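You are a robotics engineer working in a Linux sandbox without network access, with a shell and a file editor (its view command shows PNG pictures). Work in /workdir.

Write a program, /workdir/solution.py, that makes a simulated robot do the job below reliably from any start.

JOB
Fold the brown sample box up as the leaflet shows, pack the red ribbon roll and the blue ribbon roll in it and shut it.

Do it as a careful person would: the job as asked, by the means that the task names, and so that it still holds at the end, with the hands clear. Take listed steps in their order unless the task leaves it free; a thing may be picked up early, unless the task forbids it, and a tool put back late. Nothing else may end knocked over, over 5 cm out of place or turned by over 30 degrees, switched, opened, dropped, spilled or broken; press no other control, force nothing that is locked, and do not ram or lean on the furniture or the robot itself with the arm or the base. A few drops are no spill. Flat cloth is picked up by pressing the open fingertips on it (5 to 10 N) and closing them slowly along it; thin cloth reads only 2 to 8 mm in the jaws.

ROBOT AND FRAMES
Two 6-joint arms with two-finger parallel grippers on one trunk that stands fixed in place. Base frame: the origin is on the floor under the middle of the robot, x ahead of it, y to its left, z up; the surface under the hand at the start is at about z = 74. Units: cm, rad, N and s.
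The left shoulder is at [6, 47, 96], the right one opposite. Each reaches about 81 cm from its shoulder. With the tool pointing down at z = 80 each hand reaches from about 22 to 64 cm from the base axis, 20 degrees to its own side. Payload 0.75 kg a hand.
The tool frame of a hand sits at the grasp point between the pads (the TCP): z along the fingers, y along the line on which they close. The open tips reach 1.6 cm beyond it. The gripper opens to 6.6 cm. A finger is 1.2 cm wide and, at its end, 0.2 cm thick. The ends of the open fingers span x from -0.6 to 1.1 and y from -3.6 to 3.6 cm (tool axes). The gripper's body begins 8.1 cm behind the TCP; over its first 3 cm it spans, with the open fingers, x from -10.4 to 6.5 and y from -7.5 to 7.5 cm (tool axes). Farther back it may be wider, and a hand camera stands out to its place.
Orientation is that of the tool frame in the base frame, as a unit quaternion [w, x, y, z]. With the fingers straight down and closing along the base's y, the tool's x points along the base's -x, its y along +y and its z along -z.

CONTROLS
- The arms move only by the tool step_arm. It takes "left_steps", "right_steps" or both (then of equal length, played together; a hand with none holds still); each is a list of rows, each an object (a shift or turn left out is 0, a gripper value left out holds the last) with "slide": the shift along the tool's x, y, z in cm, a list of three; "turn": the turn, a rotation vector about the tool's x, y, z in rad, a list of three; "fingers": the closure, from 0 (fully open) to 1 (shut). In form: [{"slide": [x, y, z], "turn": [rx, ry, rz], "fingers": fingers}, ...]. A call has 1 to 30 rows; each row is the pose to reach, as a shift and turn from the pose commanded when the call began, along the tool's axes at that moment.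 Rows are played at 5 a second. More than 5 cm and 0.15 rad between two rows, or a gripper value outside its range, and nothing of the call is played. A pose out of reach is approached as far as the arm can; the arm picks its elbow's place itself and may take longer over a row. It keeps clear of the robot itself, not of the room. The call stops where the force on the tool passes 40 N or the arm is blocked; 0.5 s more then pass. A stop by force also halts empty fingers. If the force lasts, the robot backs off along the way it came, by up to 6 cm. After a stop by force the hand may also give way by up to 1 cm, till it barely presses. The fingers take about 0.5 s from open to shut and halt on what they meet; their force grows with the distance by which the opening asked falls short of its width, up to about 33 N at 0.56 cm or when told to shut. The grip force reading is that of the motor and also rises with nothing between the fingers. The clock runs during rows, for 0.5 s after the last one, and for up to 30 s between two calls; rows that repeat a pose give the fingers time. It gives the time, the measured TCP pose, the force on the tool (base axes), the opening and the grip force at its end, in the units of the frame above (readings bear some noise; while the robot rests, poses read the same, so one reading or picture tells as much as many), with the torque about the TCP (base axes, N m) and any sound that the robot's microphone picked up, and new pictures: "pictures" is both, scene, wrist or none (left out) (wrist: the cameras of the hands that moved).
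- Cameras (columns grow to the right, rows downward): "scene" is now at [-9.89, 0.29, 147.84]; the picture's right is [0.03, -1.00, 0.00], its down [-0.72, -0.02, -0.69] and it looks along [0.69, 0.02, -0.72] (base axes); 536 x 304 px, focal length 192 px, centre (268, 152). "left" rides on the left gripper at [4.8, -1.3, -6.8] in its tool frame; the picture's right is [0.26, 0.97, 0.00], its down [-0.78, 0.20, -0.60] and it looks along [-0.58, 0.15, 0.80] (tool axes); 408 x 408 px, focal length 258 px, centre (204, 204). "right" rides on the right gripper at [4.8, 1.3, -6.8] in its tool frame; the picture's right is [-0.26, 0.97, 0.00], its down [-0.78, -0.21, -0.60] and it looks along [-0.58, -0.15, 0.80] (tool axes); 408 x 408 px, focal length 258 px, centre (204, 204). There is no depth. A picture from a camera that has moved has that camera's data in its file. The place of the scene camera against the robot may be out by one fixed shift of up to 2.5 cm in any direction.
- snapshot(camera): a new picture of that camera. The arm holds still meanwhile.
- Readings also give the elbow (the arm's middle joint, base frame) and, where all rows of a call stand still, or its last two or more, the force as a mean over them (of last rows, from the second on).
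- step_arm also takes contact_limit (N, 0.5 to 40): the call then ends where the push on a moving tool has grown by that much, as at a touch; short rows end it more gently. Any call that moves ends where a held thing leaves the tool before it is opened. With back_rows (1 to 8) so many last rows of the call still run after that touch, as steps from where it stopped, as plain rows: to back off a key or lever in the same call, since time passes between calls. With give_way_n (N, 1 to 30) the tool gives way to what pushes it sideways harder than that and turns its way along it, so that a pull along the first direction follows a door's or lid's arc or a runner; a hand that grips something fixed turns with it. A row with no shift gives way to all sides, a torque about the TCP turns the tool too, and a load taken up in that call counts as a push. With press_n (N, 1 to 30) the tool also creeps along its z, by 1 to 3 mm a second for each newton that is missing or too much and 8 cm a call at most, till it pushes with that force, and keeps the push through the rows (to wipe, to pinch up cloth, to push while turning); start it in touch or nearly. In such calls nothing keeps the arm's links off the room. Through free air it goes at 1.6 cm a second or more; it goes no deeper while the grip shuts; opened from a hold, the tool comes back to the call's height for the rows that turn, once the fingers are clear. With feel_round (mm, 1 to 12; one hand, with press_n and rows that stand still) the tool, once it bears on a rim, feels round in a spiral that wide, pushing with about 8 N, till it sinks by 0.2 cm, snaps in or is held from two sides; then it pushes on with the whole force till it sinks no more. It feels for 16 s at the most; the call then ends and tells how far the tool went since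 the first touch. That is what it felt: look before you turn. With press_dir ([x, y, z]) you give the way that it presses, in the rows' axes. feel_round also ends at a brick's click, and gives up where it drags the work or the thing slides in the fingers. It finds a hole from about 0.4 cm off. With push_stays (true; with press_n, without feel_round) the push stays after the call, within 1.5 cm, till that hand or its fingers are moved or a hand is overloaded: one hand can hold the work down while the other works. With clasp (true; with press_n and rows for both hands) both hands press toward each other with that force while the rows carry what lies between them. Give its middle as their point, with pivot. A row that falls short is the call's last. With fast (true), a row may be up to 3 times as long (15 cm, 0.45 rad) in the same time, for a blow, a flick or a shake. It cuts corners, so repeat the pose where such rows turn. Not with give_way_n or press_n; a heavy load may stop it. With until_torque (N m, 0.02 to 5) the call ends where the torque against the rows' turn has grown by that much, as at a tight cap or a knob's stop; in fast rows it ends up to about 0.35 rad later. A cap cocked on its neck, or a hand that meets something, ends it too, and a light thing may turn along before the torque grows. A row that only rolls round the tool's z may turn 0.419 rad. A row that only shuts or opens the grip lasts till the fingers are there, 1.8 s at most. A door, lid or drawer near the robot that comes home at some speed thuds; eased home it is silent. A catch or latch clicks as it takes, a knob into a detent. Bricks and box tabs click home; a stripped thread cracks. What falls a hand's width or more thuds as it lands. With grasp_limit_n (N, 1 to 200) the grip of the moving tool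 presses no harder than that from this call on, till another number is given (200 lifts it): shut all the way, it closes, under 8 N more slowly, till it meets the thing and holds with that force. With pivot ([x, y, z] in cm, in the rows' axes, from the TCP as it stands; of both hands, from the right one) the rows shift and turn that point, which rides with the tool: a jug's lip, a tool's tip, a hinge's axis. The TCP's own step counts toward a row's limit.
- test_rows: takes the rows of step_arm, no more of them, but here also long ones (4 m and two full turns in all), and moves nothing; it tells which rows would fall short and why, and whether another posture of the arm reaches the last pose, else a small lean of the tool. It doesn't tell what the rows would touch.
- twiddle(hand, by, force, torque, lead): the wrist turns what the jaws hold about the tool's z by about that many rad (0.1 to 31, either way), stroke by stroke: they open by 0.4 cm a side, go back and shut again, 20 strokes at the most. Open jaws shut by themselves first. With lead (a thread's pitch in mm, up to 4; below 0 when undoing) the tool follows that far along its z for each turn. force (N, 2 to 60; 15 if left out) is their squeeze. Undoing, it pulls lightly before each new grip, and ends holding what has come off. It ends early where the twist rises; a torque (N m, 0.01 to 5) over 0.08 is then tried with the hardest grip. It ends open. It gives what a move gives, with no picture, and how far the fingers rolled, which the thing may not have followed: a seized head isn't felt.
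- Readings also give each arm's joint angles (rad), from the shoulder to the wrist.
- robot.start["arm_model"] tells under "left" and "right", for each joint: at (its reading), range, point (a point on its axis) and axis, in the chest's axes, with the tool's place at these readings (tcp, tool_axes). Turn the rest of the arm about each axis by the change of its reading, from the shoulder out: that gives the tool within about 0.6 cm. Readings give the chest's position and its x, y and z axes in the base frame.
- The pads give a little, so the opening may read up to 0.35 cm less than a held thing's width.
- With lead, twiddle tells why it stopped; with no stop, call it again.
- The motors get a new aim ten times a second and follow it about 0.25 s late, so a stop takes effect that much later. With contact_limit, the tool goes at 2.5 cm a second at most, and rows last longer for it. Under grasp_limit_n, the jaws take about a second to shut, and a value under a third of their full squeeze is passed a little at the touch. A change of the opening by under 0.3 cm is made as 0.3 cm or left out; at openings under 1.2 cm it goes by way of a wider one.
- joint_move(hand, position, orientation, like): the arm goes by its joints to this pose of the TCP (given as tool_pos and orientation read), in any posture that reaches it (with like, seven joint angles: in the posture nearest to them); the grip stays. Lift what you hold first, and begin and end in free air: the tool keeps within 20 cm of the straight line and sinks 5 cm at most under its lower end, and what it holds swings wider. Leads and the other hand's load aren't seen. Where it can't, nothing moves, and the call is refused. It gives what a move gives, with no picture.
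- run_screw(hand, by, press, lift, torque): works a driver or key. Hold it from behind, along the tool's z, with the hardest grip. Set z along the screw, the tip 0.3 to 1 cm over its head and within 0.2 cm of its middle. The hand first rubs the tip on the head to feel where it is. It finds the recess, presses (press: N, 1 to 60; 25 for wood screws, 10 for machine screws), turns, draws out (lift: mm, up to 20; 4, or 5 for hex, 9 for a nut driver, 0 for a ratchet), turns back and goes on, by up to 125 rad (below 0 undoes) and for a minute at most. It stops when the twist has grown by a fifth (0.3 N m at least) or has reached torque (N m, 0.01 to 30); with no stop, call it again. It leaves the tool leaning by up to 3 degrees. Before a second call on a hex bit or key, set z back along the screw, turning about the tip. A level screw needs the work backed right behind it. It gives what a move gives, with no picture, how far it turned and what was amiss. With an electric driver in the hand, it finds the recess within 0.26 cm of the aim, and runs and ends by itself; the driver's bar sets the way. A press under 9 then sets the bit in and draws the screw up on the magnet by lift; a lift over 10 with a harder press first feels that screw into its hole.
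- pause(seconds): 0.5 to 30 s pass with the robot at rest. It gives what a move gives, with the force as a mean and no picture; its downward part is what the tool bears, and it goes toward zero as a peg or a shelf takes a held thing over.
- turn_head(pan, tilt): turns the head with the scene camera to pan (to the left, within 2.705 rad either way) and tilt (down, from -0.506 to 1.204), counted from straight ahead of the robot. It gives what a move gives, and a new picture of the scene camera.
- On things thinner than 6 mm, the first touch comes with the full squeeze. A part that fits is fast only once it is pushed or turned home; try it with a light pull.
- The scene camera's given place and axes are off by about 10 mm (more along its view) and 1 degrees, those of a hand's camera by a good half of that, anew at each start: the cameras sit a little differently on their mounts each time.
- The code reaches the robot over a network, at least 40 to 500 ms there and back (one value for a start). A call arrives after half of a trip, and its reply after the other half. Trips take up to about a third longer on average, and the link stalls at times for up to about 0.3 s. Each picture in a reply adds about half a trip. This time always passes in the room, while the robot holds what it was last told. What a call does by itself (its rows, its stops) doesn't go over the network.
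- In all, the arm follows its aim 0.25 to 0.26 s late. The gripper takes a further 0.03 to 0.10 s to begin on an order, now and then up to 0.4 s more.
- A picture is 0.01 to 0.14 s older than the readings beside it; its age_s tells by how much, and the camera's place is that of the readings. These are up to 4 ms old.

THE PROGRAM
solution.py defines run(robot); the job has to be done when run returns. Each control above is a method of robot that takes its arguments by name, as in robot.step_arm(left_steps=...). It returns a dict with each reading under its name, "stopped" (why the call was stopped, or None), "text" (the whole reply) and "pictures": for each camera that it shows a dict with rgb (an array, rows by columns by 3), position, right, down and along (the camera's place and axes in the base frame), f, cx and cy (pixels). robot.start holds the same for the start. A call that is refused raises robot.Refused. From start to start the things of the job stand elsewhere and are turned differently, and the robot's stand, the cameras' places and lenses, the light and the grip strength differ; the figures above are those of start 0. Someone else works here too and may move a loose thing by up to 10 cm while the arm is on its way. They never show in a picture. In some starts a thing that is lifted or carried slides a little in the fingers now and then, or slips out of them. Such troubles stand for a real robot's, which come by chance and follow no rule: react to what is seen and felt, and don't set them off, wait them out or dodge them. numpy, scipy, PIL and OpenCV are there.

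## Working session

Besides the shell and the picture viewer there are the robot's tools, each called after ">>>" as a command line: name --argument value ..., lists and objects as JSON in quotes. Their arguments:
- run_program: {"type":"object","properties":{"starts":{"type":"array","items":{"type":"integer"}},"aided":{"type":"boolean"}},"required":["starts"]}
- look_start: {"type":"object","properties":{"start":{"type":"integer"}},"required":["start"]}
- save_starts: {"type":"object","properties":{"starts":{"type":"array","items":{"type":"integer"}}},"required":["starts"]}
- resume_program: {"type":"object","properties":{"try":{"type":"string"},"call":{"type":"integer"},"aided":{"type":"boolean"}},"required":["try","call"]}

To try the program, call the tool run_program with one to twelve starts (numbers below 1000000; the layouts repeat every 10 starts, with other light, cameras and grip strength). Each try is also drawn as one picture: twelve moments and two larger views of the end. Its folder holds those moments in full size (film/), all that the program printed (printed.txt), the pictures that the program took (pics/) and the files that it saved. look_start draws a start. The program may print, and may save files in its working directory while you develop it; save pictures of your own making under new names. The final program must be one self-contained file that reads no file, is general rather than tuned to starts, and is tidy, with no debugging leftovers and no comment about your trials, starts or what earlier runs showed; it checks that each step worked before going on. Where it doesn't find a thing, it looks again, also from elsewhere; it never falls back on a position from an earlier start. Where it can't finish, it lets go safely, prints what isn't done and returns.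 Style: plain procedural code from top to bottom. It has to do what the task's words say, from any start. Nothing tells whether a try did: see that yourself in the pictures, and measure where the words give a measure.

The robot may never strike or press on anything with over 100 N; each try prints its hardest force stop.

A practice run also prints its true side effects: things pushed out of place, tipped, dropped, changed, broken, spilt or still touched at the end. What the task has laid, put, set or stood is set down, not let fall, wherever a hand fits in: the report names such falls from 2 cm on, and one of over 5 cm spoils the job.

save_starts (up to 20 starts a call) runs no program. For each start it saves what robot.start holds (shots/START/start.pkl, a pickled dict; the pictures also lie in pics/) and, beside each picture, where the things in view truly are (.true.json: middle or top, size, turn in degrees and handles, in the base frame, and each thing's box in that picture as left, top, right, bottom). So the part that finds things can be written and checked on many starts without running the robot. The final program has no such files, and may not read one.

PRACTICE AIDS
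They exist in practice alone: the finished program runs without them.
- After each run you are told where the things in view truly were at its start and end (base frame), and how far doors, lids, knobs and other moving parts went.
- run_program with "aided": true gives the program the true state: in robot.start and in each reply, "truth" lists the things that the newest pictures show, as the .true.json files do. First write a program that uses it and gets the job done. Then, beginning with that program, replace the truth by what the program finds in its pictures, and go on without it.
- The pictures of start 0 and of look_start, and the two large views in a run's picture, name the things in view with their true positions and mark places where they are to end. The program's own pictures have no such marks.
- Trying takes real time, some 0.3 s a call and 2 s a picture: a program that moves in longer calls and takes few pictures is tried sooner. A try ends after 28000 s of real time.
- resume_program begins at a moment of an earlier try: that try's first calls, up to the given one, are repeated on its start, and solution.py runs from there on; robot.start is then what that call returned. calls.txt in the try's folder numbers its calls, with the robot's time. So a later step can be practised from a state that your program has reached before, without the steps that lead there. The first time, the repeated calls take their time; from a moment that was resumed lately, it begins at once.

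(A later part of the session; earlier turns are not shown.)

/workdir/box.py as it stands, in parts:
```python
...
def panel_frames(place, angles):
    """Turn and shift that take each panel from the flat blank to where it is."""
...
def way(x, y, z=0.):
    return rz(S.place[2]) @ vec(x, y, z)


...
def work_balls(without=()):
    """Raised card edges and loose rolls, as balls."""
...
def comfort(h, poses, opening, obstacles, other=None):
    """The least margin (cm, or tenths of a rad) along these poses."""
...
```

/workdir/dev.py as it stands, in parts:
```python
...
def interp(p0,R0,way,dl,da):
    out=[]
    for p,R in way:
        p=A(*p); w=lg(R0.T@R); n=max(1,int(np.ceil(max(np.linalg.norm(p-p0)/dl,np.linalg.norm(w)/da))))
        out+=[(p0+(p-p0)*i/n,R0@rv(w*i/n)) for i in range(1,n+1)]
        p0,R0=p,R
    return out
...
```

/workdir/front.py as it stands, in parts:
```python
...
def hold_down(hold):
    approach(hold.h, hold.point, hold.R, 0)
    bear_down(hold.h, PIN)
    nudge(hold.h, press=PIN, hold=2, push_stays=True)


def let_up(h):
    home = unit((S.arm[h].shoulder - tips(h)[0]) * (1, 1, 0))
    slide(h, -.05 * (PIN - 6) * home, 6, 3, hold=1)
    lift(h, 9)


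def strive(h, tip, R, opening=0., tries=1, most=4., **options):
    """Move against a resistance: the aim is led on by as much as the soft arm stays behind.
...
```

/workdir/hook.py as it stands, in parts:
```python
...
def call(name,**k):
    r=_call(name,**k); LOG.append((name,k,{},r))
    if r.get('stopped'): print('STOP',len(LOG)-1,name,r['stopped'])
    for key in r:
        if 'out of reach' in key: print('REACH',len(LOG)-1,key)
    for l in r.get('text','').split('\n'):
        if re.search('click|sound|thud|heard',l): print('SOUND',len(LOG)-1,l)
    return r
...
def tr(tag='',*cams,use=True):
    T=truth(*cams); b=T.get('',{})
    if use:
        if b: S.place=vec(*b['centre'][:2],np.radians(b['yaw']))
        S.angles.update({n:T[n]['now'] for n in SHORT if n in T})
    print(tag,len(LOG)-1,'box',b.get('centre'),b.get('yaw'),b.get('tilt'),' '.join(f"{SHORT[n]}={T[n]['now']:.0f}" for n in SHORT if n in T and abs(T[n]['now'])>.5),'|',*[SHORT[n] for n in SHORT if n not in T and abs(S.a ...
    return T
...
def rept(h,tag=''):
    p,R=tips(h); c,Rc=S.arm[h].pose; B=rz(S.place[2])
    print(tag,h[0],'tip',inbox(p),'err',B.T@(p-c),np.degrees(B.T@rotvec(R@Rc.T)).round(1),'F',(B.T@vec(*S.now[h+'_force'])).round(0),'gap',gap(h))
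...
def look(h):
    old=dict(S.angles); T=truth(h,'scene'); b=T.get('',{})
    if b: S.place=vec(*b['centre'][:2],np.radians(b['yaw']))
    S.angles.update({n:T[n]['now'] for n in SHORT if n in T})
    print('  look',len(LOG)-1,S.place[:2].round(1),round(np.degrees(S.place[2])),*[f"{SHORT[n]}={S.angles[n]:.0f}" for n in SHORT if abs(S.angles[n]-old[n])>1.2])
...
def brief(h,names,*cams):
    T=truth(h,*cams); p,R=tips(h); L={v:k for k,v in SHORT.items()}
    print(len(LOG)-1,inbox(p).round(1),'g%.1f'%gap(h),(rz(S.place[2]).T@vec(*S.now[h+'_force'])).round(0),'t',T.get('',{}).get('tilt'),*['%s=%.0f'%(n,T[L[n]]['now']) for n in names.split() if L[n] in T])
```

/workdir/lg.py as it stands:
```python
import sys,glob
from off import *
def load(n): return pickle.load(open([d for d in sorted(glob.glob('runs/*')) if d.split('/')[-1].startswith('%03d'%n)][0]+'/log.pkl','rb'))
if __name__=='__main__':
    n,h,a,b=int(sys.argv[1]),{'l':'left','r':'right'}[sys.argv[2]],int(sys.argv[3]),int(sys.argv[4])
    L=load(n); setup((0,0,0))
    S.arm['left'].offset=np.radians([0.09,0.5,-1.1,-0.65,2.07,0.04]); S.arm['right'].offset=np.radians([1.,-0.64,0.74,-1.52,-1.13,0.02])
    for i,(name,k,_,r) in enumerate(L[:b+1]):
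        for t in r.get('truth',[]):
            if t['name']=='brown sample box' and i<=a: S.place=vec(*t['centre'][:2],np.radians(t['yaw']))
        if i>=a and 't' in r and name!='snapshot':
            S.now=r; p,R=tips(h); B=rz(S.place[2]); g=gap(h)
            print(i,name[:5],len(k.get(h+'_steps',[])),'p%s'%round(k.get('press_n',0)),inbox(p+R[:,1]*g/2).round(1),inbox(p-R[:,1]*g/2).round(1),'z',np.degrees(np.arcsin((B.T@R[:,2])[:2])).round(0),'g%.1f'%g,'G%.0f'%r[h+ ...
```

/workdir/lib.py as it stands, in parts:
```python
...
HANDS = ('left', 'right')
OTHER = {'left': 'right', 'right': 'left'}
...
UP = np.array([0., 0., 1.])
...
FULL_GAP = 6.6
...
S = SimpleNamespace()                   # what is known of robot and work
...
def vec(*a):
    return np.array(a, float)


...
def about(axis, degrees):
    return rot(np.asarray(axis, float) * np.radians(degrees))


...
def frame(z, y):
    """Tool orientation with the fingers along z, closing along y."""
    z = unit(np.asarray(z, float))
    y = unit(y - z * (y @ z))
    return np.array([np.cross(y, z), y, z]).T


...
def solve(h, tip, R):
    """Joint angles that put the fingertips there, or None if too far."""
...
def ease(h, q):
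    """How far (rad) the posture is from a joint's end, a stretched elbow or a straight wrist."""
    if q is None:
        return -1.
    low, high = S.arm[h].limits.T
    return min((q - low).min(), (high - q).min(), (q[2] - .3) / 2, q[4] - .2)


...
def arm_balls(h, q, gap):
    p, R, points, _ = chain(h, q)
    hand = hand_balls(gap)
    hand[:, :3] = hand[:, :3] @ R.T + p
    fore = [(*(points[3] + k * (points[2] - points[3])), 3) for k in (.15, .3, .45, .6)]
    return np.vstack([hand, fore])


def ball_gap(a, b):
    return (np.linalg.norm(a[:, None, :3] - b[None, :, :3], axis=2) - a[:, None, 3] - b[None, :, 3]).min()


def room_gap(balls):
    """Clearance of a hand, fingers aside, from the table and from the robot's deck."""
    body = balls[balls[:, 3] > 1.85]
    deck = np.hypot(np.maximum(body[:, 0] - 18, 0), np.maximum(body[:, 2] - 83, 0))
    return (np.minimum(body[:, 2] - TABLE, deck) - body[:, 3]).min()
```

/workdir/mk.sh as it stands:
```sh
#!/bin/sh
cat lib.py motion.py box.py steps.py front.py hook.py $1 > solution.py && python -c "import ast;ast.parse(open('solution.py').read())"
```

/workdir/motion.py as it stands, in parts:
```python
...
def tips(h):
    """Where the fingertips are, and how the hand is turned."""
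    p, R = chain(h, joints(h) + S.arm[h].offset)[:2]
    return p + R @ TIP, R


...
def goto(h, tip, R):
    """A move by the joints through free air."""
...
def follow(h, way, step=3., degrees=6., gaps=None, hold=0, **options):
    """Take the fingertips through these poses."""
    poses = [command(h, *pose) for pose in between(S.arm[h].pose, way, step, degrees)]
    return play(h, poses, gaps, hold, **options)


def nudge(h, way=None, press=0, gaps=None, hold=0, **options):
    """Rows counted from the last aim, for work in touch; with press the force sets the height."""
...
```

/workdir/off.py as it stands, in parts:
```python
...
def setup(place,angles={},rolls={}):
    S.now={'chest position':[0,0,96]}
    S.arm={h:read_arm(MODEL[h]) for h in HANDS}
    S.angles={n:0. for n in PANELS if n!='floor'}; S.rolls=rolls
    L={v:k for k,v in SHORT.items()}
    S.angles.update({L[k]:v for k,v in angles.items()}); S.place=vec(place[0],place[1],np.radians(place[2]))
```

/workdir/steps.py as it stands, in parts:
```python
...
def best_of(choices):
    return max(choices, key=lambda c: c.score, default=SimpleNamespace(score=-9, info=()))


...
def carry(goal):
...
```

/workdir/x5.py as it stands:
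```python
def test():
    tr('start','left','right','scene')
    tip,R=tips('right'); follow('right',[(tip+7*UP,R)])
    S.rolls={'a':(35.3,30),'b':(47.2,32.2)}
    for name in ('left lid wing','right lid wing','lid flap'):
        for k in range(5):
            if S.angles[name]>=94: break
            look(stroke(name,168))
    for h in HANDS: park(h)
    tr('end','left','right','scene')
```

>>> resume_program --try "057_start1" --call 678 --aided true

```text
start 1: the program ran to its end; ended at 1444 s after 284 calls; force stops 1, the hardest at 42 N; side effects: none; picture: runs/058_start1/film.png
truly, at the start (base frame, cm): brown sample box middle [45.9, 3.9, 74.1], turned -178.0 degrees; ribbon roll middle [35.3, 30.0, 74.9], turned -91.0 degrees; brown sample box inside top [45.9, 3.8, 74.3], turned -178.0 degrees; ribbon roll middle [47.2, 32.2, 74.9], turned -73.0 degrees; brown sample box right front ear middle [35.4, 14.3, 74.1], turned to -0.0 degrees (shut 90.0, open 0.0); brown sample box inner wall middle [45.3, 20.1, 74.1], turned to 0.0 degrees (shut 90.0, open 0.0); brown sample box wall top middle [45.4, 17.3, 74.1], turned to -0.0 degrees (shut 90.0, open 0.0); brown sample box front wall middle [45.5, 14.6, 74.1], turned to -0.0 degrees (shut 90.0, open 0.0); brown sample box lid flap middle [47.2, -26.4, 74.1], turned to 0.0 degrees (shut 90.0, open 0.0); brown sample box right side middle [35.8, 3.5, 74.1], turned to -0.0 degrees (shut 90.0, open 0.0); brown sample box left front ear middle [55.6, 15.1, 74.1], turned to -0.0 degrees (shut 90.0, open 0.0); loom cam middle [45.8, -99.5, 74.6], turned 25.0 degrees
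truly, at the end (base frame, cm): brown sample box middle [44.7, -2.8, 74.2], turned -177.0 degrees; ribbon roll middle [35.3, 30.0, 74.9], turned -91.0 degrees; brown sample box inside top [44.7, -3.0, 74.3], turned -177.0 degrees; ribbon roll middle [47.2, 32.2, 74.9], turned -73.0 degrees; brown sample box right lid wing middle [38.7, -24.1, 76.0], turned to 97.6 degrees (shut 90.0, open 0.0); brown sample box lid flap middle [45.9, -30.8, 76.1], turned to 98.5 degrees (shut 90.0, open 0.0); brown sample box lid middle [45.6, -23.5, 74.1], turned to 0.0 degrees (shut 90.0, open 0.0); brown sample box left lid wing middle [52.7, -23.5, 76.0], turned to 94.2 degrees (shut 90.0, open 0.0); brown sample box back wall middle [45.1, -13.4, 74.2], turned to -0.0 degrees (shut 90.0, open 0.0); brown sample box left back ear middle [50.0, -10.9, 76.6], turned to 80.1 degrees (shut 90.0, open 0.0); brown sample box wall top middle [44.3, 5.0, 79.1], turned to 87.7 degrees (shut 90.0, open 0.0); brown sample box right side middle [37.0, -3.1, 76.6], turned to 89.1 degrees (shut 90.0, open 0.0); brown sample box left side middle [52.3, -2.5, 76.6], turned to 89.1 degrees (shut 90.0, open 0.0)
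truly, parts that move: brown sample box right front ear turns from 90 (shut) to 0 (open) degrees: -0 at the start, -0 to 89.6 on the way, 89.6 at the end; brown sample box inner wall turns from 90 (shut) to 0 (open) degrees: 0 at the start, 0 to 97.3 on the way, 91.3 at the end; brown sample box wall top turns from 90 (shut) to 0 (open) degrees: -0 at the start, -0 to 89.3 on the way, 87.7 at the end; brown sample box front wall turns from 90 (shut) to 0 (open) degrees: -0 at the start, -0 to 90.6 on the way, 89.4 at the end; brown sample box lid flap turns from 90 (shut) to 0 (open) degrees: 0 at the start, 0 to 169.3 on the way, 98.5 at the end; brown sample box right side turns from 90 (shut) to 0 (open) degrees: -0 at the start, -0 to 89.2 on the way, 89.1 at the end; brown sample box left front ear turns from 90 (shut) to 0 (open) degrees: -0 at the start, -0 to -0 on the way, -0 at the end; brown sample box left side turns from 90 (shut) to 0 (open) degrees: 88.8 at the start, 88.8 to 89.2 on the way, 89.1 at the end
start 3 box [38.3, -4.7, 74.1] -175.0 0 LS=89 RS=89 LBE=81 FW=89 WT=88 IW=91 |
stroke left lid wing 1.4 right (-10, 0, -1) a 1.5
   t36 g4.80
  look 27 [36.3 -4.7] -174 LW=25
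stroke left lid wing 1.4 right (-10, 0, -1) a 2.2
   t36 g3.98
  look 47 [34.3 -4.5] -174 LW=36
stroke left lid wing 1.4 right (-10, 0, -1) a 2.6
   t36 g1.45
  look 68 [33.6 -4.5] -174 LW=78
stroke left lid wing 1.4 right (-10, 0, -1) a 4.7
STOP 81 step_arm stopped in row 13 (right hand): the force on the tool passed its limit at 42 N (the readings are from after the stop); the commanded pose is now the measured one
83 [-1.7 21.8  1. ] g2.1 [-0. -1.  4.] t 0 LW=166 RW=1 FL=0
   t17 g2.15
  look 89 [33.4 -4. ] -175 RBE=82 LW=95
drag [2.5 0.  0. ] right 1.5
  look 99 [36.2 -4.1] -176
stroke right lid wing 0.8 right (-30, -2, -1) a 1.5
   t36 g3.70
  look 126 [36.8 -3.9] -175 RW=19
stroke right lid wing 0.6 right (0, 0, -1) a 2.1
   t37 g3.45
  look 143 [37.6 -3.8] -172 RW=34
stroke right lid wing 0.3 right (10, 0, 1) a 2.5
   t37 g1.45
  look 162 [38.3 -3.6] -171 RW=82
drag [5. 0. 0.] right 1.5
  look 172 [43.6 -3.8] -173
stroke right lid wing -0.3 right (10, 2, 1) a 4.7
185 [ 2.4 20.   1.1] g2.2 [ 3. -2. 31.] t 0 LW=94 RW=167 FL=0
   t17 g2.17
  look 191 [44.  -4.2] -174 RFE=90 RW=98
stroke lid flap 1.5 right (0, 0, -1) a 1.5
   t37 g3.77
  look 218 [43.8 -4.1] -175 FL=18
stroke lid flap 1.5 right (0, 0, -1) a 1.7
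   t37 g3.65
  look 238 [43.7 -3.5] -175 FL=28
stroke lid flap 1.5 right (0, 0, -1) a 1.9
STOP 250 step_arm stopped in row 6 (right hand): the held thing left the tool; the commanded pose is now the measured one
   t37 g0.97
  look 259 [44.9 -2.9] -176 FL=74
stroke lid flap 1.1 right (0, 0, -1) a 4.6
273 [-0.5 23.9  1. ] g2.2 [ 2.  6. 30.] t 0 LW=94 RW=98 FL=166
   t16 g2.17
  look 280 [44.7 -2.8] -177 FL=98
end 284 box [44.7, -2.8, 74.2] -177.0 0 LS=89 RS=89 LBE=80 WT=88 LW=94 RW=98 FL=98 | RFE RBE FW IW
```

```bash
cd /workdir && tail -3 runs/058_start1/calls.txt
cat > lid.py <<'EOF'


# ---------------------------------------------------------------- back wall and lid

LID = 'back wall', 'lid', 'lid flap', 'left lid wing', 'right lid wing'


def lid_spot(name, total, flap, x, y, z=CARD / 2):
    """A point of the lid or its flap when back wall and lid have turned by total between them."""
    back = min(total, 90)
    R, p = panel_frames(S.place, {**S.angles, 'back wall': back, 'lid': total - back, 'lid flap': flap})[name]
    return p + R @ vec(x, y, z), R


def plan_tray_hold(h):
    """Shut fingers on the floor of the finished tray, leaning out over its front wall."""
    obstacles, choices = work_balls(), []
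    for point in (at(0, y, CARD) for y in (-3, -1.5)):
        for lean in (15, 25, 35):
            for swing_by in (-50, -25, 0, 25, 50):
                for turn in (0, 90, 180, 270):
                    R = about(UP, swing_by) @ about(way(1, 0), lean) @ frame(-UP, about(UP, turn) @ way(0, 1))
                    score = min(comfort(h, [(point, R)], 0, obstacles), 1.5)
                    if score > 0:
                        balls = arm_balls(h, solve(h, point, R), 0)
                        score = min(score, ball_gap(balls[balls[:, 3] > 1.2], obstacles))
                        crease = (balls[:, :3] - at(0, 8.15, 5))
                        ahead, above = crease @ way(0, -1), crease[:, 2]
                        far = np.hypot(ahead, above)
                        slope = np.degrees(np.arctan2(above, ahead) + np.arcsin(np.minimum(balls[:, 3] / far, 1)))
                        free = 164 - slope[far < 18 + balls[:, 3]].max()
                        choices.append(SimpleNamespace(score=min(score, 1) + min(free, 130) / 20, ease=score, h=h, point=point, R=R,
                                                       balls=balls, free=free, info=(lean, swing_by, turn, round(free))))
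    return best_of(choices)


def plan_raise(hold, last_flap=35):
    """Take the flap by its faces and lead it up till the back wall stands."""
    h, obstacles, choices = OTHER[hold.h], work_balls(LID), []
    totals = np.linspace(S.angles['back wall'] + S.angles['lid'], 98, 8)
    flaps = np.linspace(S.angles['lid flap'], last_flap, 8)
    for x in (-2, 0, 2):
        for tilt in (-30, -15, 0, 15, 30):
            for flip in (1, -1):
                poses = []
                for total, flap in zip(totals, flaps):
                    point, panel = lid_spot('lid flap', total, flap, x, 30.3)
                    poses.append((point, about(panel[:, 2], tilt) @ frame(-panel[:, 1], flip * panel[:, 2])))
                score = min(comfort(h, poses, 2, obstacles, hold.balls), 1.5) - (tilt / 60) ** 2 - abs(x) / 10
                choices.append(SimpleNamespace(score=score, h=h, poses=poses, info=(x, tilt, flip)))
    return best_of(choices)


def plan_close(hold):
    """One open finger pushes the lid over and slides down it, till the other stands behind the back wall."""
    h, obstacles, choices = OTHER[hold.h], work_balls(LID), []
    first = S.angles['back wall'] + S.angles['lid']
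    totals = [first - 8, first + 8, 80, 95, 110, 122, 135, 147, 158]
    for tilt in (-30, -15, 0, 15, 30):
        for flip in (1, -1):
            R, poses = about(way(0, 1), tilt) @ about(way(-1, 0), 35) @ frame(-UP, way(0, flip)), []
            for total in totals:
                if total < 80:
                    finger = lid_spot('lid', total, 0, 0, 28.3, -.2)[0] - 2.5 * way(0, .2, 1)
                else:
                    finger = lid_spot('lid', total, 0, 0, 13.05 + np.interp(total, (95, 150), (12.7, 5.2)), -.15)[0]
                poses.append((finger + flip * R[:, 1] * FULL_GAP / 2, R))
            score = min(comfort(h, poses, FULL_GAP, obstacles), comfort(h, poses[:6], FULL_GAP, obstacles, hold.balls), 1.5)
            choices.append(SimpleNamespace(score=score - (tilt / 60) ** 2, h=h, poses=poses, totals=totals, info=(tilt, flip)))
    return best_of(choices)


def plan_tuck(h, other):
    """Shut fingers push the flap in and take it down behind the front wall."""
    total, flap = S.angles['back wall'] + S.angles['lid'], S.angles['lid flap']
    states = [(total, flap - 30), (total, flap), (158, (flap + 108) / 2), (159, 108), (163, 108), (168, 106)]
    obstacles, choices = work_balls(), []
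    for lean in (45, 55):
        for swing_by in (-30, -15, 0, 15, 30):
            for turn in (0, 90, 180, 270):
                R = about(UP, swing_by) @ about(way(1, 0), lean) @ frame(-UP, about(UP, turn) @ way(0, 1))
                poses = [(lid_spot('lid flap', *state, 0, 30.5, -.15)[0], R) for state in states]
                score = min(comfort(h, poses, 0, obstacles, other), 1.5) - (swing_by / 60) ** 2 - .3 * (turn % 180 > 0)
                choices.append(SimpleNamespace(score=score, h=h, poses=poses, info=(lean, swing_by, turn)))
    return best_of(choices)
EOF
sed -i 's/front.py hook.py/front.py lid.py hook.py/' mk.sh
cat off.py; cat o2.py
```

```text
960 1443.4 s snapshot
961 1443.7 s snapshot
962 1444.0 s snapshot
# offline planner checks
import sys,pickle
exec(open('solution.py').read().split('def test():')[0])
def setup(place,angles={},rolls={}):
    S.now={'chest position':[0,0,96]}
    S.arm={h:read_arm(MODEL[h]) for h in HANDS}
    S.angles={n:0. for n in PANELS if n!='floor'}; S.rolls=rolls
    L={v:k for k,v in SHORT.items()}
    S.angles.update({L[k]:v for k,v in angles.items()}); S.place=vec(place[0],place[1],np.radians(place[2]))
from lg import *
for place in [(38.7,-2.1,-179),(36.5,-1.5,-178),(42,0,180),(40,0,165),(40,0,195)]:
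    setup(place,dict(LS=88,RS=88,FW=90,WT=58,IW=121,RFE=90,LFE=90,RBE=82,LBE=82))
    out=[]
    for x,tilt in ((3,20),(3,10),(3,0),(-3,0),(-3,-10),(0.6,28)):
        for flip in (1,-1):
            R=about(way(0,1),tilt)@frame(-UP,flip*way(0,1)); tip=at(x,-7.85,2.5)
            q=solve('left',tip,R)
            if q is None: continue
            p=plan_seat('right',arm_balls('left',q,1.5))
            out.append((x,tilt,flip,round(float(min(9,10*ease('left',q))),1),round(float(p.score),1),p.info))
    print(place,*sorted(out,key=lambda o:-min(o[3],o[4]))[:4],sep='\n  ')
```

```bash
cd /workdir && ./mk.sh x5.py && cat > o3.py <<'EOF'
from off import *
A=dict(LS=89,RS=89,FW=90,WT=88,IW=91,RFE=90,LFE=90,RBE=82,LBE=82,LW=95,RW=95,FL=70)
for place in [(44.7,-2.8,-177),(40,-3,180),(40,3,180),(40,0,165),(40,0,195),(36,-13,175)]:
    setup(place,A)
    for H in HANDS:
        hold=plan_tray_hold(H)
        if hold.score<0: continue
        S.angles.update({'back wall':0,'lid':0}); r=plan_raise(hold)
        S.angles.update({'back wall':51,'lid':3}); c=plan_close(hold)
        q=solve(c.h,*c.poses[-1])
        S.angles.update({'back wall':90,'lid':68}); t=plan_tuck(H,arm_balls(c.h,q,6.6)) if q is not None else best_of([])
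        S.angles.update({'back wall':0,'lid':0})
        print(place,H,'hold %.1f'%hold.ease,hold.info,*['%.1f %s'%(p.score,p.info) for p in (r,c,t)])
EOF
python o3.py
```

```text
(44.7, -2.8, -177) left hold 1.4 (15, 0, 270, 113) -0.0 (0, 0, -1) 1.0 (0, -1) 1.5 (45, 0, 180)
(44.7, -2.8, -177) right hold 0.1 (15, 50, 0, 63) -10.0 (0, 0, 1) -10.0 (0, 1) -9.0 ()
(40, -3, 180) left hold 1.4 (15, 0, 270, 113) -1.0 (0, 0, -1) 1.0 (0, -1) 1.5 (45, 0, 180)
(40, -3, 180) right hold 1.5 (15, 50, 0, 82) -10.0 (0, 0, 1) -10.0 (0, 1) -9.0 ()
(40, 3, 180) left hold 1.4 (15, 0, 270, 113) -0.3 (0, -30, -1) 1.0 (0, -1) 1.5 (45, 0, 0)
(40, 0, 165) left hold 1.4 (15, 0, 270, 113) -0.2 (-2, 0, -1) 1.0 (0, -1) 1.5 (45, 0, 0)
(40, 0, 195) left hold 1.4 (15, 0, 270, 113) -0.1 (0, -15, -1) 1.0 (0, -1) 1.5 (45, 0, 0)
(40, 0, 195) right hold 1.1 (15, 50, 270, 77) -10.0 (0, 0, 1) -10.0 (0, 1) -9.0 ()
(36, -13, 175) left hold 0.5 (25, 50, 270, 116) 1.3 (0, -15, 1) 1.5 (0, -1) 1.5 (45, 0, 180)
(36, -13, 175) right hold 1.4 (15, 0, 270, 113) -10.0 (0, 0, 1) -10.0 (0, 1) -9.0 ()
```

```bash
cd /workdir && sed -i 's/for y in (-3, -1.5)):/for y in (-1.5, 0)):/; s/score = min(score, ball_gap(balls\[balls\[:, 3\] > 1.2\], obstacles))/score = min(score, 2 * ball_gap(balls[balls[:, 3] > 1.2], obstacles))/; s/for lean in (15, 25, 35):/for lean in (15, 22, 29, 36):/' lid.py && ./mk.sh x5.py && cat >> off.py <<'EOF'
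def why(h,poses,opening,obstacles,other=None):
    for pose in poses:
        q=solve(h,*pose)
        if q is None: print('  none'); continue
        b=arm_balls(h,q,opening)
        print('  q',q.round(2),'ease %.1f room %.1f obst %.1f other %.1f'%(10*ease(h,q),room_gap(b),ball_gap(b[b[:,3]>1.85],obstacles),9 if other is None else ball_gap(b,other)-1))
EOF
cat >> o3.py <<'EOF'
setup((40,-3,180),A); hold=plan_tray_hold('left'); r=plan_raise(hold); why(r.h,r.poses,2,work_balls(LID),hold.balls)
EOF
python o3.py
```

```text
(44.7, -2.8, -177) left hold 1.4 (15, 0, 270, 113) -0.0 (0, 0, -1) 1.0 (0, -1) 1.5 (45, 0, 180)
(44.7, -2.8, -177) right hold 0.9 (15, 50, 90, 69) -10.0 (0, 0, 1) -10.0 (0, 1) -9.0 ()
(40, -3, 180) left hold 1.4 (15, 0, 270, 113) -1.0 (0, 0, -1) 1.0 (0, -1) 1.5 (45, 0, 180)
(40, -3, 180) right hold 1.5 (15, 50, 0, 82) -10.0 (0, 0, 1) -10.0 (0, 1) -9.0 ()
(40, 3, 180) left hold 1.4 (15, 0, 270, 113) -0.3 (0, -30, -1) 1.0 (0, -1) 1.5 (45, 0, 0)
(40, 0, 165) left hold 1.4 (15, 0, 270, 113) -0.2 (-2, 0, -1) 1.0 (0, -1) 1.5 (45, 0, 0)
(40, 0, 195) left hold 1.4 (15, 0, 270, 113) -0.1 (0, -15, -1) 1.0 (0, -1) 1.5 (45, 0, 0)
(40, 0, 195) right hold 1.5 (15, 50, 90, 82) -10.0 (0, 0, 1) -10.0 (0, 1) -9.0 ()
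(36, -13, 175) left hold 0.8 (22, 50, 270, 114) 1.2 (-2, -15, 1) 1.5 (0, -1) 1.5 (45, 0, 180)
(36, -13, 175) right hold 1.4 (15, 0, 270, 113) -10.0 (0, 0, 1) -10.0 (0, 1) -9.0 ()
  q [0.22 0.41 2.13 0.62 0.61 2.85] ease 2.0 room 7.1 obst 19.4 other 21.9
  q [ 0.34  0.29  2.06  0.27  0.75 -3.  ] ease 0.6 room 12.8 obst 19.5 other 20.2
  q [ 0.47  0.24  1.92  0.04  0.97 -2.69] ease 3.7 room 17.6 obst 19.5 other 18.2
  q [ 0.62  0.27  1.72 -0.11  1.22 -2.49] ease 5.7 room 20.6 obst 19.5 other 16.2
  q [ 0.75  0.39  1.45 -0.2   1.49 -2.36] ease 5.8 room 22.9 obst 19.8 other 12.6
  q [ 0.86  0.59  1.09 -0.29  1.79 -2.3 ] ease 4.0 room 24.2 obst 20.4 other 7.5
  q [ 0.95  1.    0.36 -0.43  2.24 -2.38] ease -0.4 room 24.1 obst 20.8 other 2.5
  none
```

```bash
cd /workdir && sed -i "s/S.angles\['lid'\], 98, 8)/S.angles['lid'], 72, 7)/; s/last_flap, 8)/last_flap, 7)/" lid.py && cat > x5.py <<'EOF'
N='BW LID LW RW FL'
def test():
    tr('start','left','right','scene')
    S.angles.update({'front wall':90,'inner wall':91,'wall top':88,'right front ear':90,'left front ear':90,'right back ear':82})
    S.rolls={'a':(35.3,30),'b':(47.2,32.2)}
    carry(vec(41,-3,np.pi)); look('left'); look('right')
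    hold=plan_tray_hold('left'); r=plan_raise(hold,28); h=r.h
    print(hold.info,r.score,r.info)
    hold_down(hold)
    tip,R=r.poses[0]
    goto(h,tip-9*R[:,2],R); follow(h,[(tip-4*R[:,2],R),(tip,R)],1.5,gaps=3)
    nudge(h,gaps=0,hold=4,grasp_limit_n=200)
    brief(h,N,'scene')
    for pose in r.poses[1:]:
        strive(h,*pose,0,1,1.5); brief(h,N,'scene')
    point,panel=lid_spot('lid flap',42,55,r.info[0],30.3)
    R=about(panel[:,2],r.info[1])@frame(-panel[:,1],r.info[2]*panel[:,2])
    follow(h,[(point,R)],1.5); brief(h,N,'scene')
    nudge(h,gaps=FULL_GAP,hold=2); brief(h,N,'scene')
    follow(h,[(point-7*R[:,2],R)],1.5)
    look(h); tr('up','left','right','scene')
    c=plan_close(hold); print(c.score,c.info)
    tip,R=c.poses[0]
    goto(h,tip+way(0,3,9),R); follow(h,[(tip+way(0,3,0),R),(tip,R)],1.5,gaps=FULL_GAP)
    for pose,total in zip(c.poses[1:],c.totals[1:]):
        strive(h,*pose,FULL_GAP,1,1.5); print(round(total),end=': '); brief(h,N,'scene')
        if total==110: let_up(hold.h); follow(hold.h,[(tips(hold.h)[0]+way(0,-14,3),tips(hold.h)[1])]); brief(h,N,'scene',hold.h)
    tr('end','left','right','scene')
EOF
./mk.sh x5.py; python o3.py | head -9
```

```text
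(44.7, -2.8, -177) left hold 1.4 (15, 0, 270, 113) 1.5 (0, 0, 1) 1.0 (0, -1) 1.5 (45, 0, 180)
(44.7, -2.8, -177) right hold 0.9 (15, 50, 90, 69) -10.0 (0, 0, 1) -10.0 (0, 1) -9.0 ()
(40, -3, 180) left hold 1.4 (15, 0, 270, 113) 1.5 (0, 0, 1) 1.0 (0, -1) 1.5 (45, 0, 180)
(40, -3, 180) right hold 1.5 (15, 50, 0, 82) -10.0 (0, 0, 1) -10.0 (0, 1) -9.0 ()
(40, 3, 180) left hold 1.4 (15, 0, 270, 113) 1.5 (0, 0, 1) 1.0 (0, -1) 1.5 (45, 0, 0)
(40, 0, 165) left hold 1.4 (15, 0, 270, 113) 1.5 (0, 0, 1) 1.0 (0, -1) 1.5 (45, 0, 0)
(40, 0, 195) left hold 1.4 (15, 0, 270, 113) 1.5 (0, 0, 1) 1.0 (0, -1) 1.5 (45, 0, 0)
(40, 0, 195) right hold 1.5 (15, 50, 90, 82) -10.0 (0, 0, 1) -10.0 (0, 1) -9.0 ()
(36, -13, 175) left hold 0.8 (22, 50, 270, 114) 1.5 (0, 0, 1) 1.5 (0, -1) 1.5 (45, 0, 180)
```

>>> resume_program --try "058_start1" --call 962 --aided true

```text
start 1: the program ran to its end; ended at 1541 s after 90 calls; force stops 1, the hardest at 42 N; side effects: wj box flap is still touched; picture: runs/059_start1/film.png
truly, at the start (base frame, cm): brown sample box middle [45.9, 3.9, 74.1], turned -178.0 degrees; ribbon roll middle [35.3, 30.0, 74.9], turned -91.0 degrees; brown sample box inside top [45.9, 3.8, 74.3], turned -178.0 degrees; ribbon roll middle [47.2, 32.2, 74.9], turned -73.0 degrees; brown sample box right front ear middle [35.4, 14.3, 74.1], turned to -0.0 degrees (shut 90.0, open 0.0); brown sample box inner wall middle [45.3, 20.1, 74.1], turned to 0.0 degrees (shut 90.0, open 0.0); brown sample box wall top middle [45.4, 17.3, 74.1], turned to -0.0 degrees (shut 90.0, open 0.0); brown sample box front wall middle [45.5, 14.6, 74.1], turned to -0.0 degrees (shut 90.0, open 0.0); brown sample box lid flap middle [47.2, -26.4, 74.1], turned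 to 0.0 degrees (shut 90.0, open 0.0); brown sample box right side middle [35.8, 3.5, 74.1], turned to -0.0 degrees (shut 90.0, open 0.0); brown sample box left front ear middle [55.6, 15.1, 74.1], turned to -0.0 degrees (shut 90.0, open 0.0); loom cam middle [45.8, -99.5, 74.6], turned 25.0 degrees
truly, at the end (base frame, cm): brown sample box middle [40.4, 12.5, 74.1], turned -176.0 degrees; ribbon roll middle [35.3, 30.0, 74.9], turned -91.0 degrees; brown sample box inside top [40.4, 12.4, 74.3], turned -176.0 degrees; ribbon roll middle [47.2, 32.2, 74.9], turned -73.0 degrees; brown sample box lid middle [41.5, -4.3, 83.1], turned to 15.7 degrees (shut 90.0, open 0.0); brown sample box wall top middle [39.8, 20.4, 79.1], turned to 87.4 degrees (shut 90.0, open 0.0); brown sample box inner wall middle [39.9, 20.0, 76.7], turned to 91.8 degrees (shut 90.0, open 0.0); brown sample box left lid wing middle [48.4, -2.5, 84.5], turned to 94.2 degrees (shut 90.0, open 0.0); brown sample box lid flap middle [41.7, -8.1, 91.0], turned to 60.9 degrees (shut 90.0, open 0.0); brown sample box left side middle [48.0, 13.0, 76.6], turned to 89.0 degrees (shut 90.0, open 0.0); brown sample box right side middle [32.7, 12.0, 76.6], turned to 89.0 degrees (shut 90.0, open 0.0); brown sample box right lid wing middle [34.5, -3.4, 84.5], turned to 97.5 degrees (shut 90.0, open 0.0); brown sample box back wall middle [41.0, 2.4, 75.6], turned to 36.4 degrees (shut 90.0, open 0.0); box leaflet middle [75.4, 0.4, 87.3], turned -85.0 degrees
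truly, parts that move: brown sample box right front ear turns from 90 (shut) to 0 (open) degrees: -0 at the start, -0 to 89.6 on the way, 89.6 at the end; brown sample box inner wall turns from 90 (shut) to 0 (open) degrees: 0 at the start, 0 to 91.8 on the way, 91.8 at the end; brown sample box wall top turns from 90 (shut) to 0 (open) degrees: -0 at the start, -0 to 88.4 on the way, 87.4 at the end; brown sample box front wall turns from 90 (shut) to 0 (open) degrees: -0 at the start, -0 to 89.4 on the way, 89.4 at the end; brown sample box lid flap turns from 90 (shut) to 0 (open) degrees: 0 at the start, 0 to 169.3 on the way, 60.9 at the end; brown sample box right side turns from 90 (shut) to 0 (open) degrees: -0 at the start, -0 to 89.2 on the way, 89 at the end; brown sample box left front ear turns from 90 (shut) to 0 (open) degrees: -0 at the start, -0 to -0 on the way, -0 at the end; brown sample box left side turns from 90 (shut) to 0 (open) degrees: 89.2 at the start, 88.8 to 89.2 on the way, 89 at the end
start 3 box [44.7, -2.8, 74.2] -177.0 0 LS=89 RS=89 LBE=80 FW=89 WT=88 IW=92 LW=94 RW=98 FL=98 |
carry left 1.5
  look 11 [41.2 -2.7] -178
  look 13 [41.2 -2.7] -178
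(15, 0, 270, 113) 1.5 (0, 0, 1)
24 [ 0.  28.7  1.9] g0.2 [-0.  1.  8.] t 0 BW=0 LID=-0 LW=94 RW=98 FL=100
27 [-0.  28.1  6.3] g0.2 [-1.  2. -5.] t 0 BW=8 LID=7 LW=94 RW=98 FL=85
30 [-0.1 26.7 10.2] g0.2 [-1.  4. -5.] t 0 BW=14 LID=14 LW=94 RW=98 FL=72
33 [-0.1 24.2 13.9] g0.2 [-2.  2. -4.] t 0 BW=18 LID=26 LW=94 RW=98 FL=56
36 [-0.1 20.9 16.9] g0.2 [ 6.  6. -3.] t 0 BW=24 LID=35 LW=94 RW=98 FL=41
39 [ 0.  17.5 19.3] g0.2 [ 8.  8. -4.] t 0 LID=33 LW=94 RW=98 FL=29
42 [-0.  13.8 21. ] g0.2 [ 7.  8. -5.] t 0 BW=54 LID=27 LW=94 FL=19
45 [-0.1 23.  15.6] g0.2 [-7. -4.  0.] t 0 BW=26 LID=24 LW=94 RW=98 FL=48
48 [-0.  22.8 15.6] g6.5 [-7. -4. -0.] t 0 BW=18 LID=14 LW=94 RW=98 FL=52
  look 51 [41.6 -3.4] -178 LBE=81 BW=18 LID=14 FL=52
up 54 box [41.6, -3.4, 74.1] -178.0 0 LS=89 RS=89 LBE=81 WT=88 IW=92 BW=18 LID=14 LW=94 RW=98 FL=52 | LFE RFE RBE FW
1.5 (0, -1)
40: 59 [-0.  26.1  8.4] g6.5 [ 2.  1. -5.] t 0 BW=24 LID=19 LW=94 RW=98 FL=52
80: 62 [-0.  14.5 15.5] g6.5 [ 1.  2. -4.] t 0 BW=57 LID=31 LW=94 RW=98 FL=52
95: 65 [-0.2 10.2 15.7] g6.5 [7. 5. 1.] t 0 BW=69 LID=34 LW=94 RW=98 FL=52
110: 68 [-0.1  7.5 13.3] g6.5 [6. 4. 1.] t 0 BW=82 LID=34 LW=94 RW=98 FL=52
75 [-0.2  7.3 13.2] g6.5 [4. 3. 2.] t 0 BW=48 LID=19 LW=94 RW=98 FL=52
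122: 78 [-0.2  6.3 10.9] g6.5 [6. 5. 2.] t 0 BW=48 LID=18 LW=94 RW=98 FL=52
135: 81 [0.  5.9 8.3] g6.5 [-1.  1.  2.] t 0 BW=46 LID=18 LW=94 RW=98 FL=52
147: 84 [-0.   6.3  6.4] g6.5 [-1. -1.  3.] t 0 BW=41 LID=17 LW=94 RW=98 FL=59
158: 87 [-0.   6.2  5.2] g6.5 [4. 3. 4.] t 0 BW=36 LID=16 LW=94 RW=98 FL=61
end 90 box [40.4, 12.5, 74.1] -176.0 0 LS=89 RS=89 WT=87 IW=92 BW=36 LID=16 LW=94 RW=98 FL=61 | LFE RFE LBE RBE FW
```

```bash
cd /workdir
python - <<'EOF'
s=open('/workdir/lid.py').read()
a=s.index('def plan_tuck')
s=s[:a]+'''def plan_tuck(h):
    """Open fingers stand before the front wall; later they push the flap in and take it down behind that wall."""
    flap = S.angles['lid flap']
    states = [(158, flap), (158, (flap + 108) / 2), (159, 108), (163, 108), (168, 106)]
    obstacles, choices = work_balls(), []
    for lean in (40, 50, 60):
        for flip in (1, -1):
            R = about(way(1, 0), lean) @ frame(-UP, way(flip, 0))
            edge = .49 * R[:, 0] * np.sign(R[2, 0])
            poses = [(lid_spot('lid flap', *state, 0, 30.3, -.05)[0] - edge, R) for state in states]
            stop = at(0, -8.35, 4.3) - edge, R
            score = min(comfort(h, [stop] + poses, 5, obstacles), 1.5) - abs(lean - 50) / 40 - .3 * (R[2, 0] < 0)
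            choices.append(SimpleNamespace(score=score, h=h, poses=poses, stop=stop, info=(lean, flip)))
    return best_of(choices)
'''
s=s.replace("def plan_close(hold):","def plan_close(h, other):").replace("h, obstacles, choices = OTHER[hold.h], work_balls(LID), []\n    first","obstacles, choices = work_balls(LID), []\n    first").replace("FULL_GAP, obstacles, hold.balls), 1.5)","FULL_GAP, obstacles, other), 1.5)")
open('/workdir/lid.py','w').write(s)
EOF
cat > x5.py <<'EOF'
N='BW LID LW RW FL'
def test():
    tr('start','left','right','scene')
    S.angles.update({'front wall':90,'inner wall':91,'wall top':88,'right front ear':90,'left front ear':90,'right back ear':82})
    h,H='right','left'
    tip,R=tips(h); follow(h,[(tip+way(0,5,2),R),(tip+way(0,14,1),R)],1.5)
    let_up(H)
    tr('rest','left','right','scene')
    t=plan_tuck(H); c=plan_close(h,arm_balls(H,solve(H,*t.stop),5)); print(t.score,t.info,c.score,c.info)
    tip,R=t.stop
    goto(H,tip+way(0,-3,9),R); follow(H,[(tip+way(0,-2,0),R),(tip,R)],1.5,gaps=5)
    tip,R=c.poses[0]
    follow(h,[(tip+way(0,2,0),R),(tip,R)],1.5,gaps=FULL_GAP)
    for pose,total in zip(c.poses[1:],c.totals[1:]):
        strive(h,*pose,FULL_GAP,1,1.5); print(round(total),end=': '); brief(h,N,'scene',H)
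    tr('shut','left','right','scene'); rept(H)
    t=plan_tuck(H); tip,R=t.poses[0]
    follow(H,[(tips(H)[0]+way(0,-3.5,0),R),(tip+way(0,-3.5,0),R)],1.5); tr('free','left','right','scene')
    for pose in t.poses:
        strive(H,*pose,5,2,2.5); brief(H,N,'scene',h); rept(h)
    tr('end','left','right','scene')
EOF
./mk.sh x5.py
```

```text
(no output)
```

>>> resume_program --try "059_start1" --call 1030 --aided true

```text
start 1: the program ran to its end; ended at 1580 s after 75 calls; force stops 0; side effects: wj box roll is still touched; wj box back is still touched; wj box lid is still touched; wj box flap is still touched; picture: runs/060_start1/film.png
truly, at the start (base frame, cm): brown sample box middle [45.9, 3.9, 74.1], turned -178.0 degrees; ribbon roll middle [35.3, 30.0, 74.9], turned -91.0 degrees; brown sample box inside top [45.9, 3.8, 74.3], turned -178.0 degrees; ribbon roll middle [47.2, 32.2, 74.9], turned -73.0 degrees; brown sample box right front ear middle [35.4, 14.3, 74.1], turned to -0.0 degrees (shut 90.0, open 0.0); brown sample box inner wall middle [45.3, 20.1, 74.1], turned to 0.0 degrees (shut 90.0, open 0.0); brown sample box wall top middle [45.4, 17.3, 74.1], turned to -0.0 degrees (shut 90.0, open 0.0); brown sample box front wall middle [45.5, 14.6, 74.1], turned to -0.0 degrees (shut 90.0, open 0.0); brown sample box lid flap middle [47.2, -26.4, 74.1], turned to 0.0 degrees (shut 90.0, open 0.0); brown sample box right side middle [35.8, 3.5, 74.1], turned to -0.0 degrees (shut 90.0, open 0.0); brown sample box left front ear middle [55.6, 15.1, 74.1], turned to -0.0 degrees (shut 90.0, open 0.0); loom cam middle [45.8, -99.5, 74.6], turned 25.0 degrees
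truly, at the end (base frame, cm): brown sample box middle [41.4, -3.2, 74.1], turned -176.0 degrees; ribbon roll middle [35.3, 30.0, 74.9], turned -91.0 degrees; ribbon roll middle [47.2, 32.2, 74.9], turned -73.0 degrees; brown sample box wall top middle [40.9, 4.7, 79.1], turned to 86.8 degrees (shut 90.0, open 0.0); brown sample box lid flap middle [41.0, 3.4, 81.9], turned to 95.3 degrees (shut 90.0, open 0.0); brown sample box front wall middle [40.9, 5.0, 76.6], turned to 89.4 degrees (shut 90.0, open 0.0); brown sample box back wall middle [42.0, -11.4, 76.6], turned to 87.8 degrees (shut 90.0, open 0.0); brown sample box inner wall middle [40.9, 4.3, 76.7], turned to 92.3 degrees (shut 90.0, open 0.0); brown sample box lid middle [41.5, -4.2, 81.4], turned to 74.0 degrees (shut 90.0, open 0.0); brown sample box right lid wing middle [34.5, -3.8, 79.8], turned to 97.5 degrees (shut 90.0, open 0.0); brown sample box left side middle [49.1, -2.6, 76.6], turned to 89.0 degrees (shut 90.0, open 0.0); brown sample box right side middle [33.8, -3.7, 76.6], turned to 89.0 degrees (shut 90.0, open 0.0); box leaflet middle [75.4, 0.4, 87.3], turned -85.0 degrees
truly, parts that move: brown sample box right front ear turns from 90 (shut) to 0 (open) degrees: -0 at the start, -0 to -0 on the way, -0 at the end; brown sample box inner wall turns from 90 (shut) to 0 (open) degrees: 0 at the start, 0 to 92.3 on the way, 92.3 at the end; brown sample box wall top turns from 90 (shut) to 0 (open) degrees: -0 at the start, -0 to 87.7 on the way, 86.8 at the end; brown sample box front wall turns from 90 (shut) to 0 (open) degrees: -0 at the start, -0 to 89.4 on the way, 89.4 at the end; brown sample box lid flap turns from 90 (shut) to 0 (open) degrees: 0 at the start, 0 to 100.3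 on the way, 95.3 at the end; brown sample box right side turns from 90 (shut) to 0 (open) degrees: -0 at the start, -0 to 89.2 on the way, 89 at the end; brown sample box left front ear turns from 90 (shut) to 0 (open) degrees: -0 at the start, -0 to -0 on the way, -0 at the end; brown sample box right lid wing turns from 90 (shut) to 0 (open) degrees: 97.6 at the start, 97.5 to 97.6 on the way, 97.5 at the end
start 3 box [41.7, -3.5, 74.1] -178.0 0 LS=89 RS=89 WT=87 IW=92 BW=82 LID=34 LW=94 RW=98 FL=52 |
rest 10 box [41.3, -2.9, 74.1] -177.0 0 LS=89 RS=89 LBE=86 WT=87 IW=92 BW=45 LID=18 LW=94 RW=98 FL=52 | LFE RFE RBE FW
1.5 (50, 1) 1.5 (0, -1)
71: 17 [-0.3 16.8 15.4] g6.5 [ 0.  0. -4.] t 1 BW=56 LID=20 LW=94 RW=98 FL=52
80: 21 [-0.5 14.1 15.7] g6.5 [ 7.  4. -0.] t 0 BW=64 LID=23 LW=94 RW=98 FL=52
95: 25 [-0.2  9.9 16.1] g6.5 [7. 4. 0.] t 1 BW=75 LID=26 LW=94 RW=98 FL=52
110: 29 [-0.3  7.1 13.5] g6.5 [6. 7. 0.] t 0 BW=86 LID=28 LW=94 RW=98 FL=52
122: 33 [-0.3  6.  11.3] g6.5 [7. 5. 3.] t 0 BW=90 LID=33 LW=94 RW=98 FL=52
135: 37 [-0.2  5.7  8.7] g6.6 [-1.  1.  4.] t 0 BW=90 LID=45 LW=94 RW=98 FL=52
147: 41 [-0.1  5.9  6.8] g6.6 [-1. -2.  4.] t 0 BW=90 LID=57 RW=98 FL=52
158: 45 [-0.1  6.   5.6] g6.6 [ 1. -1.  4.] t 0 BW=90 LID=68 RW=98 FL=52
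shut 48 box [41.3, -2.9, 74.1] -176.0 0 LS=89 RS=89 FW=89 WT=87 IW=92 BW=90 LID=68 RW=98 FL=52 | LFE RFE LBE RBE LW
 l tip [-0.16 -8.63  3.62] err [-0.01  0.03 -0.3 ] [-0.3  0.2 -0.2] F [ 1. -2.  2.] gap 5.0
free 52 box [41.3, -2.9, 74.1] -176.0 0 LS=89 RS=89 FW=89 WT=87 IW=92 BW=90 LID=68 RW=98 FL=52 | LFE RFE LBE RBE LW
56 [-0.1 -8.3  9.4] g5.0 [ 4. -5.  2.] t 0 BW=90 LID=69 RW=98 FL=56
 r tip [0.08 6.   5.45] err [-0.43 -0.68  0.83] [-1.1  0.8 -0.2] F [-1. -1.  4.] gap 6.58
60 [-0.2 -7.6  8.6] g5.0 [ 5. -6.  3.] t 0 BW=90 LID=70 RW=98 FL=73
 r tip [0.1  6.01 5.4 ] err [-0.41 -0.67  0.78] [-1.1  0.7 -0.2] F [-0.  0.  4.] gap 6.55
64 [-0.3 -7.   8. ] g5.0 [ 4. -6.  4.] t 0 BW=88 LID=73 RW=98 FL=91
 r tip [-0.04  6.19  5.39] err [-0.55 -0.49  0.77] [-1.   0.8 -0.4] F [-0.  1.  3.] gap 6.55
68 [-0.1 -7.1  6.8] g5.0 [-2. -0.  3.] t 0 BW=88 LID=73 RW=98 FL=93
 r tip [-0.04  6.19  5.39] err [-0.55 -0.49  0.77] [-1.   0.8 -0.4] F [-0.  0.  4.] gap 6.58
72 [-0.2 -7.3  5.8] g5.0 [-0. -0.  4.] t 0 BW=88 LID=74 RW=98 FL=95
 r tip [-0.02  6.23  5.33] err [-0.53 -0.45  0.71] [-0.9  0.8 -0.4] F [0. 1. 3.] gap 6.58
end 75 box [41.4, -3.2, 74.1] -176.0 0 LS=89 RS=89 FW=89 WT=87 IW=92 BW=88 LID=74 RW=98 FL=95 | LFE RFE LBE RBE LW
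```

```bash
cd /workdir && sed -i 's/states = \[(158, flap), (158, (flap + 108) \/ 2), (159, 108), (163, 108), (168, 106)\]/states = [(158, flap), (157, 90), (157, 118), (161, 118), (165, 115), (168, 110)]/' lid.py && cat > x5.py <<'EOF'
N='BW LID LW RW FL'
def test():
    tr('start','left','right','scene')
    S.angles.update({'front wall':90,'inner wall':91,'wall top':88,'right front ear':90,'left front ear':90,'right back ear':82})
    h,H='right','left'
    t=plan_tuck(H)
    for pose in t.poses:
        strive(H,*pose,5,3,2.5); brief(H,N,'scene',h)
    tip,R=tips(H); follow(H,[(tip+way(0,-3,1),R)],1); brief(H,N,'scene',h)
    tip2,R2=tips(h); follow(h,[(tip2+way(0,2,3),R2),(tip2+way(0,6,8),R2)],1); brief(H,N,'scene',h)
    follow(H,[(tip+way(0,-3,7),R),(at(0,-5.5,11),R)],1.5)
    for z in (8,7,6,5.3,4.8):
        strive(H,at(0,-5.5,z),R,5,2,2); brief(H,N,'scene',h)
    follow(H,[(at(0,-5.5,7),R),(at(0,-12,16),R)],1); call('pause',seconds=5)
    tr('end','left','right','scene')
EOF
./mk.sh x5.py
```

```text
(no output)
```

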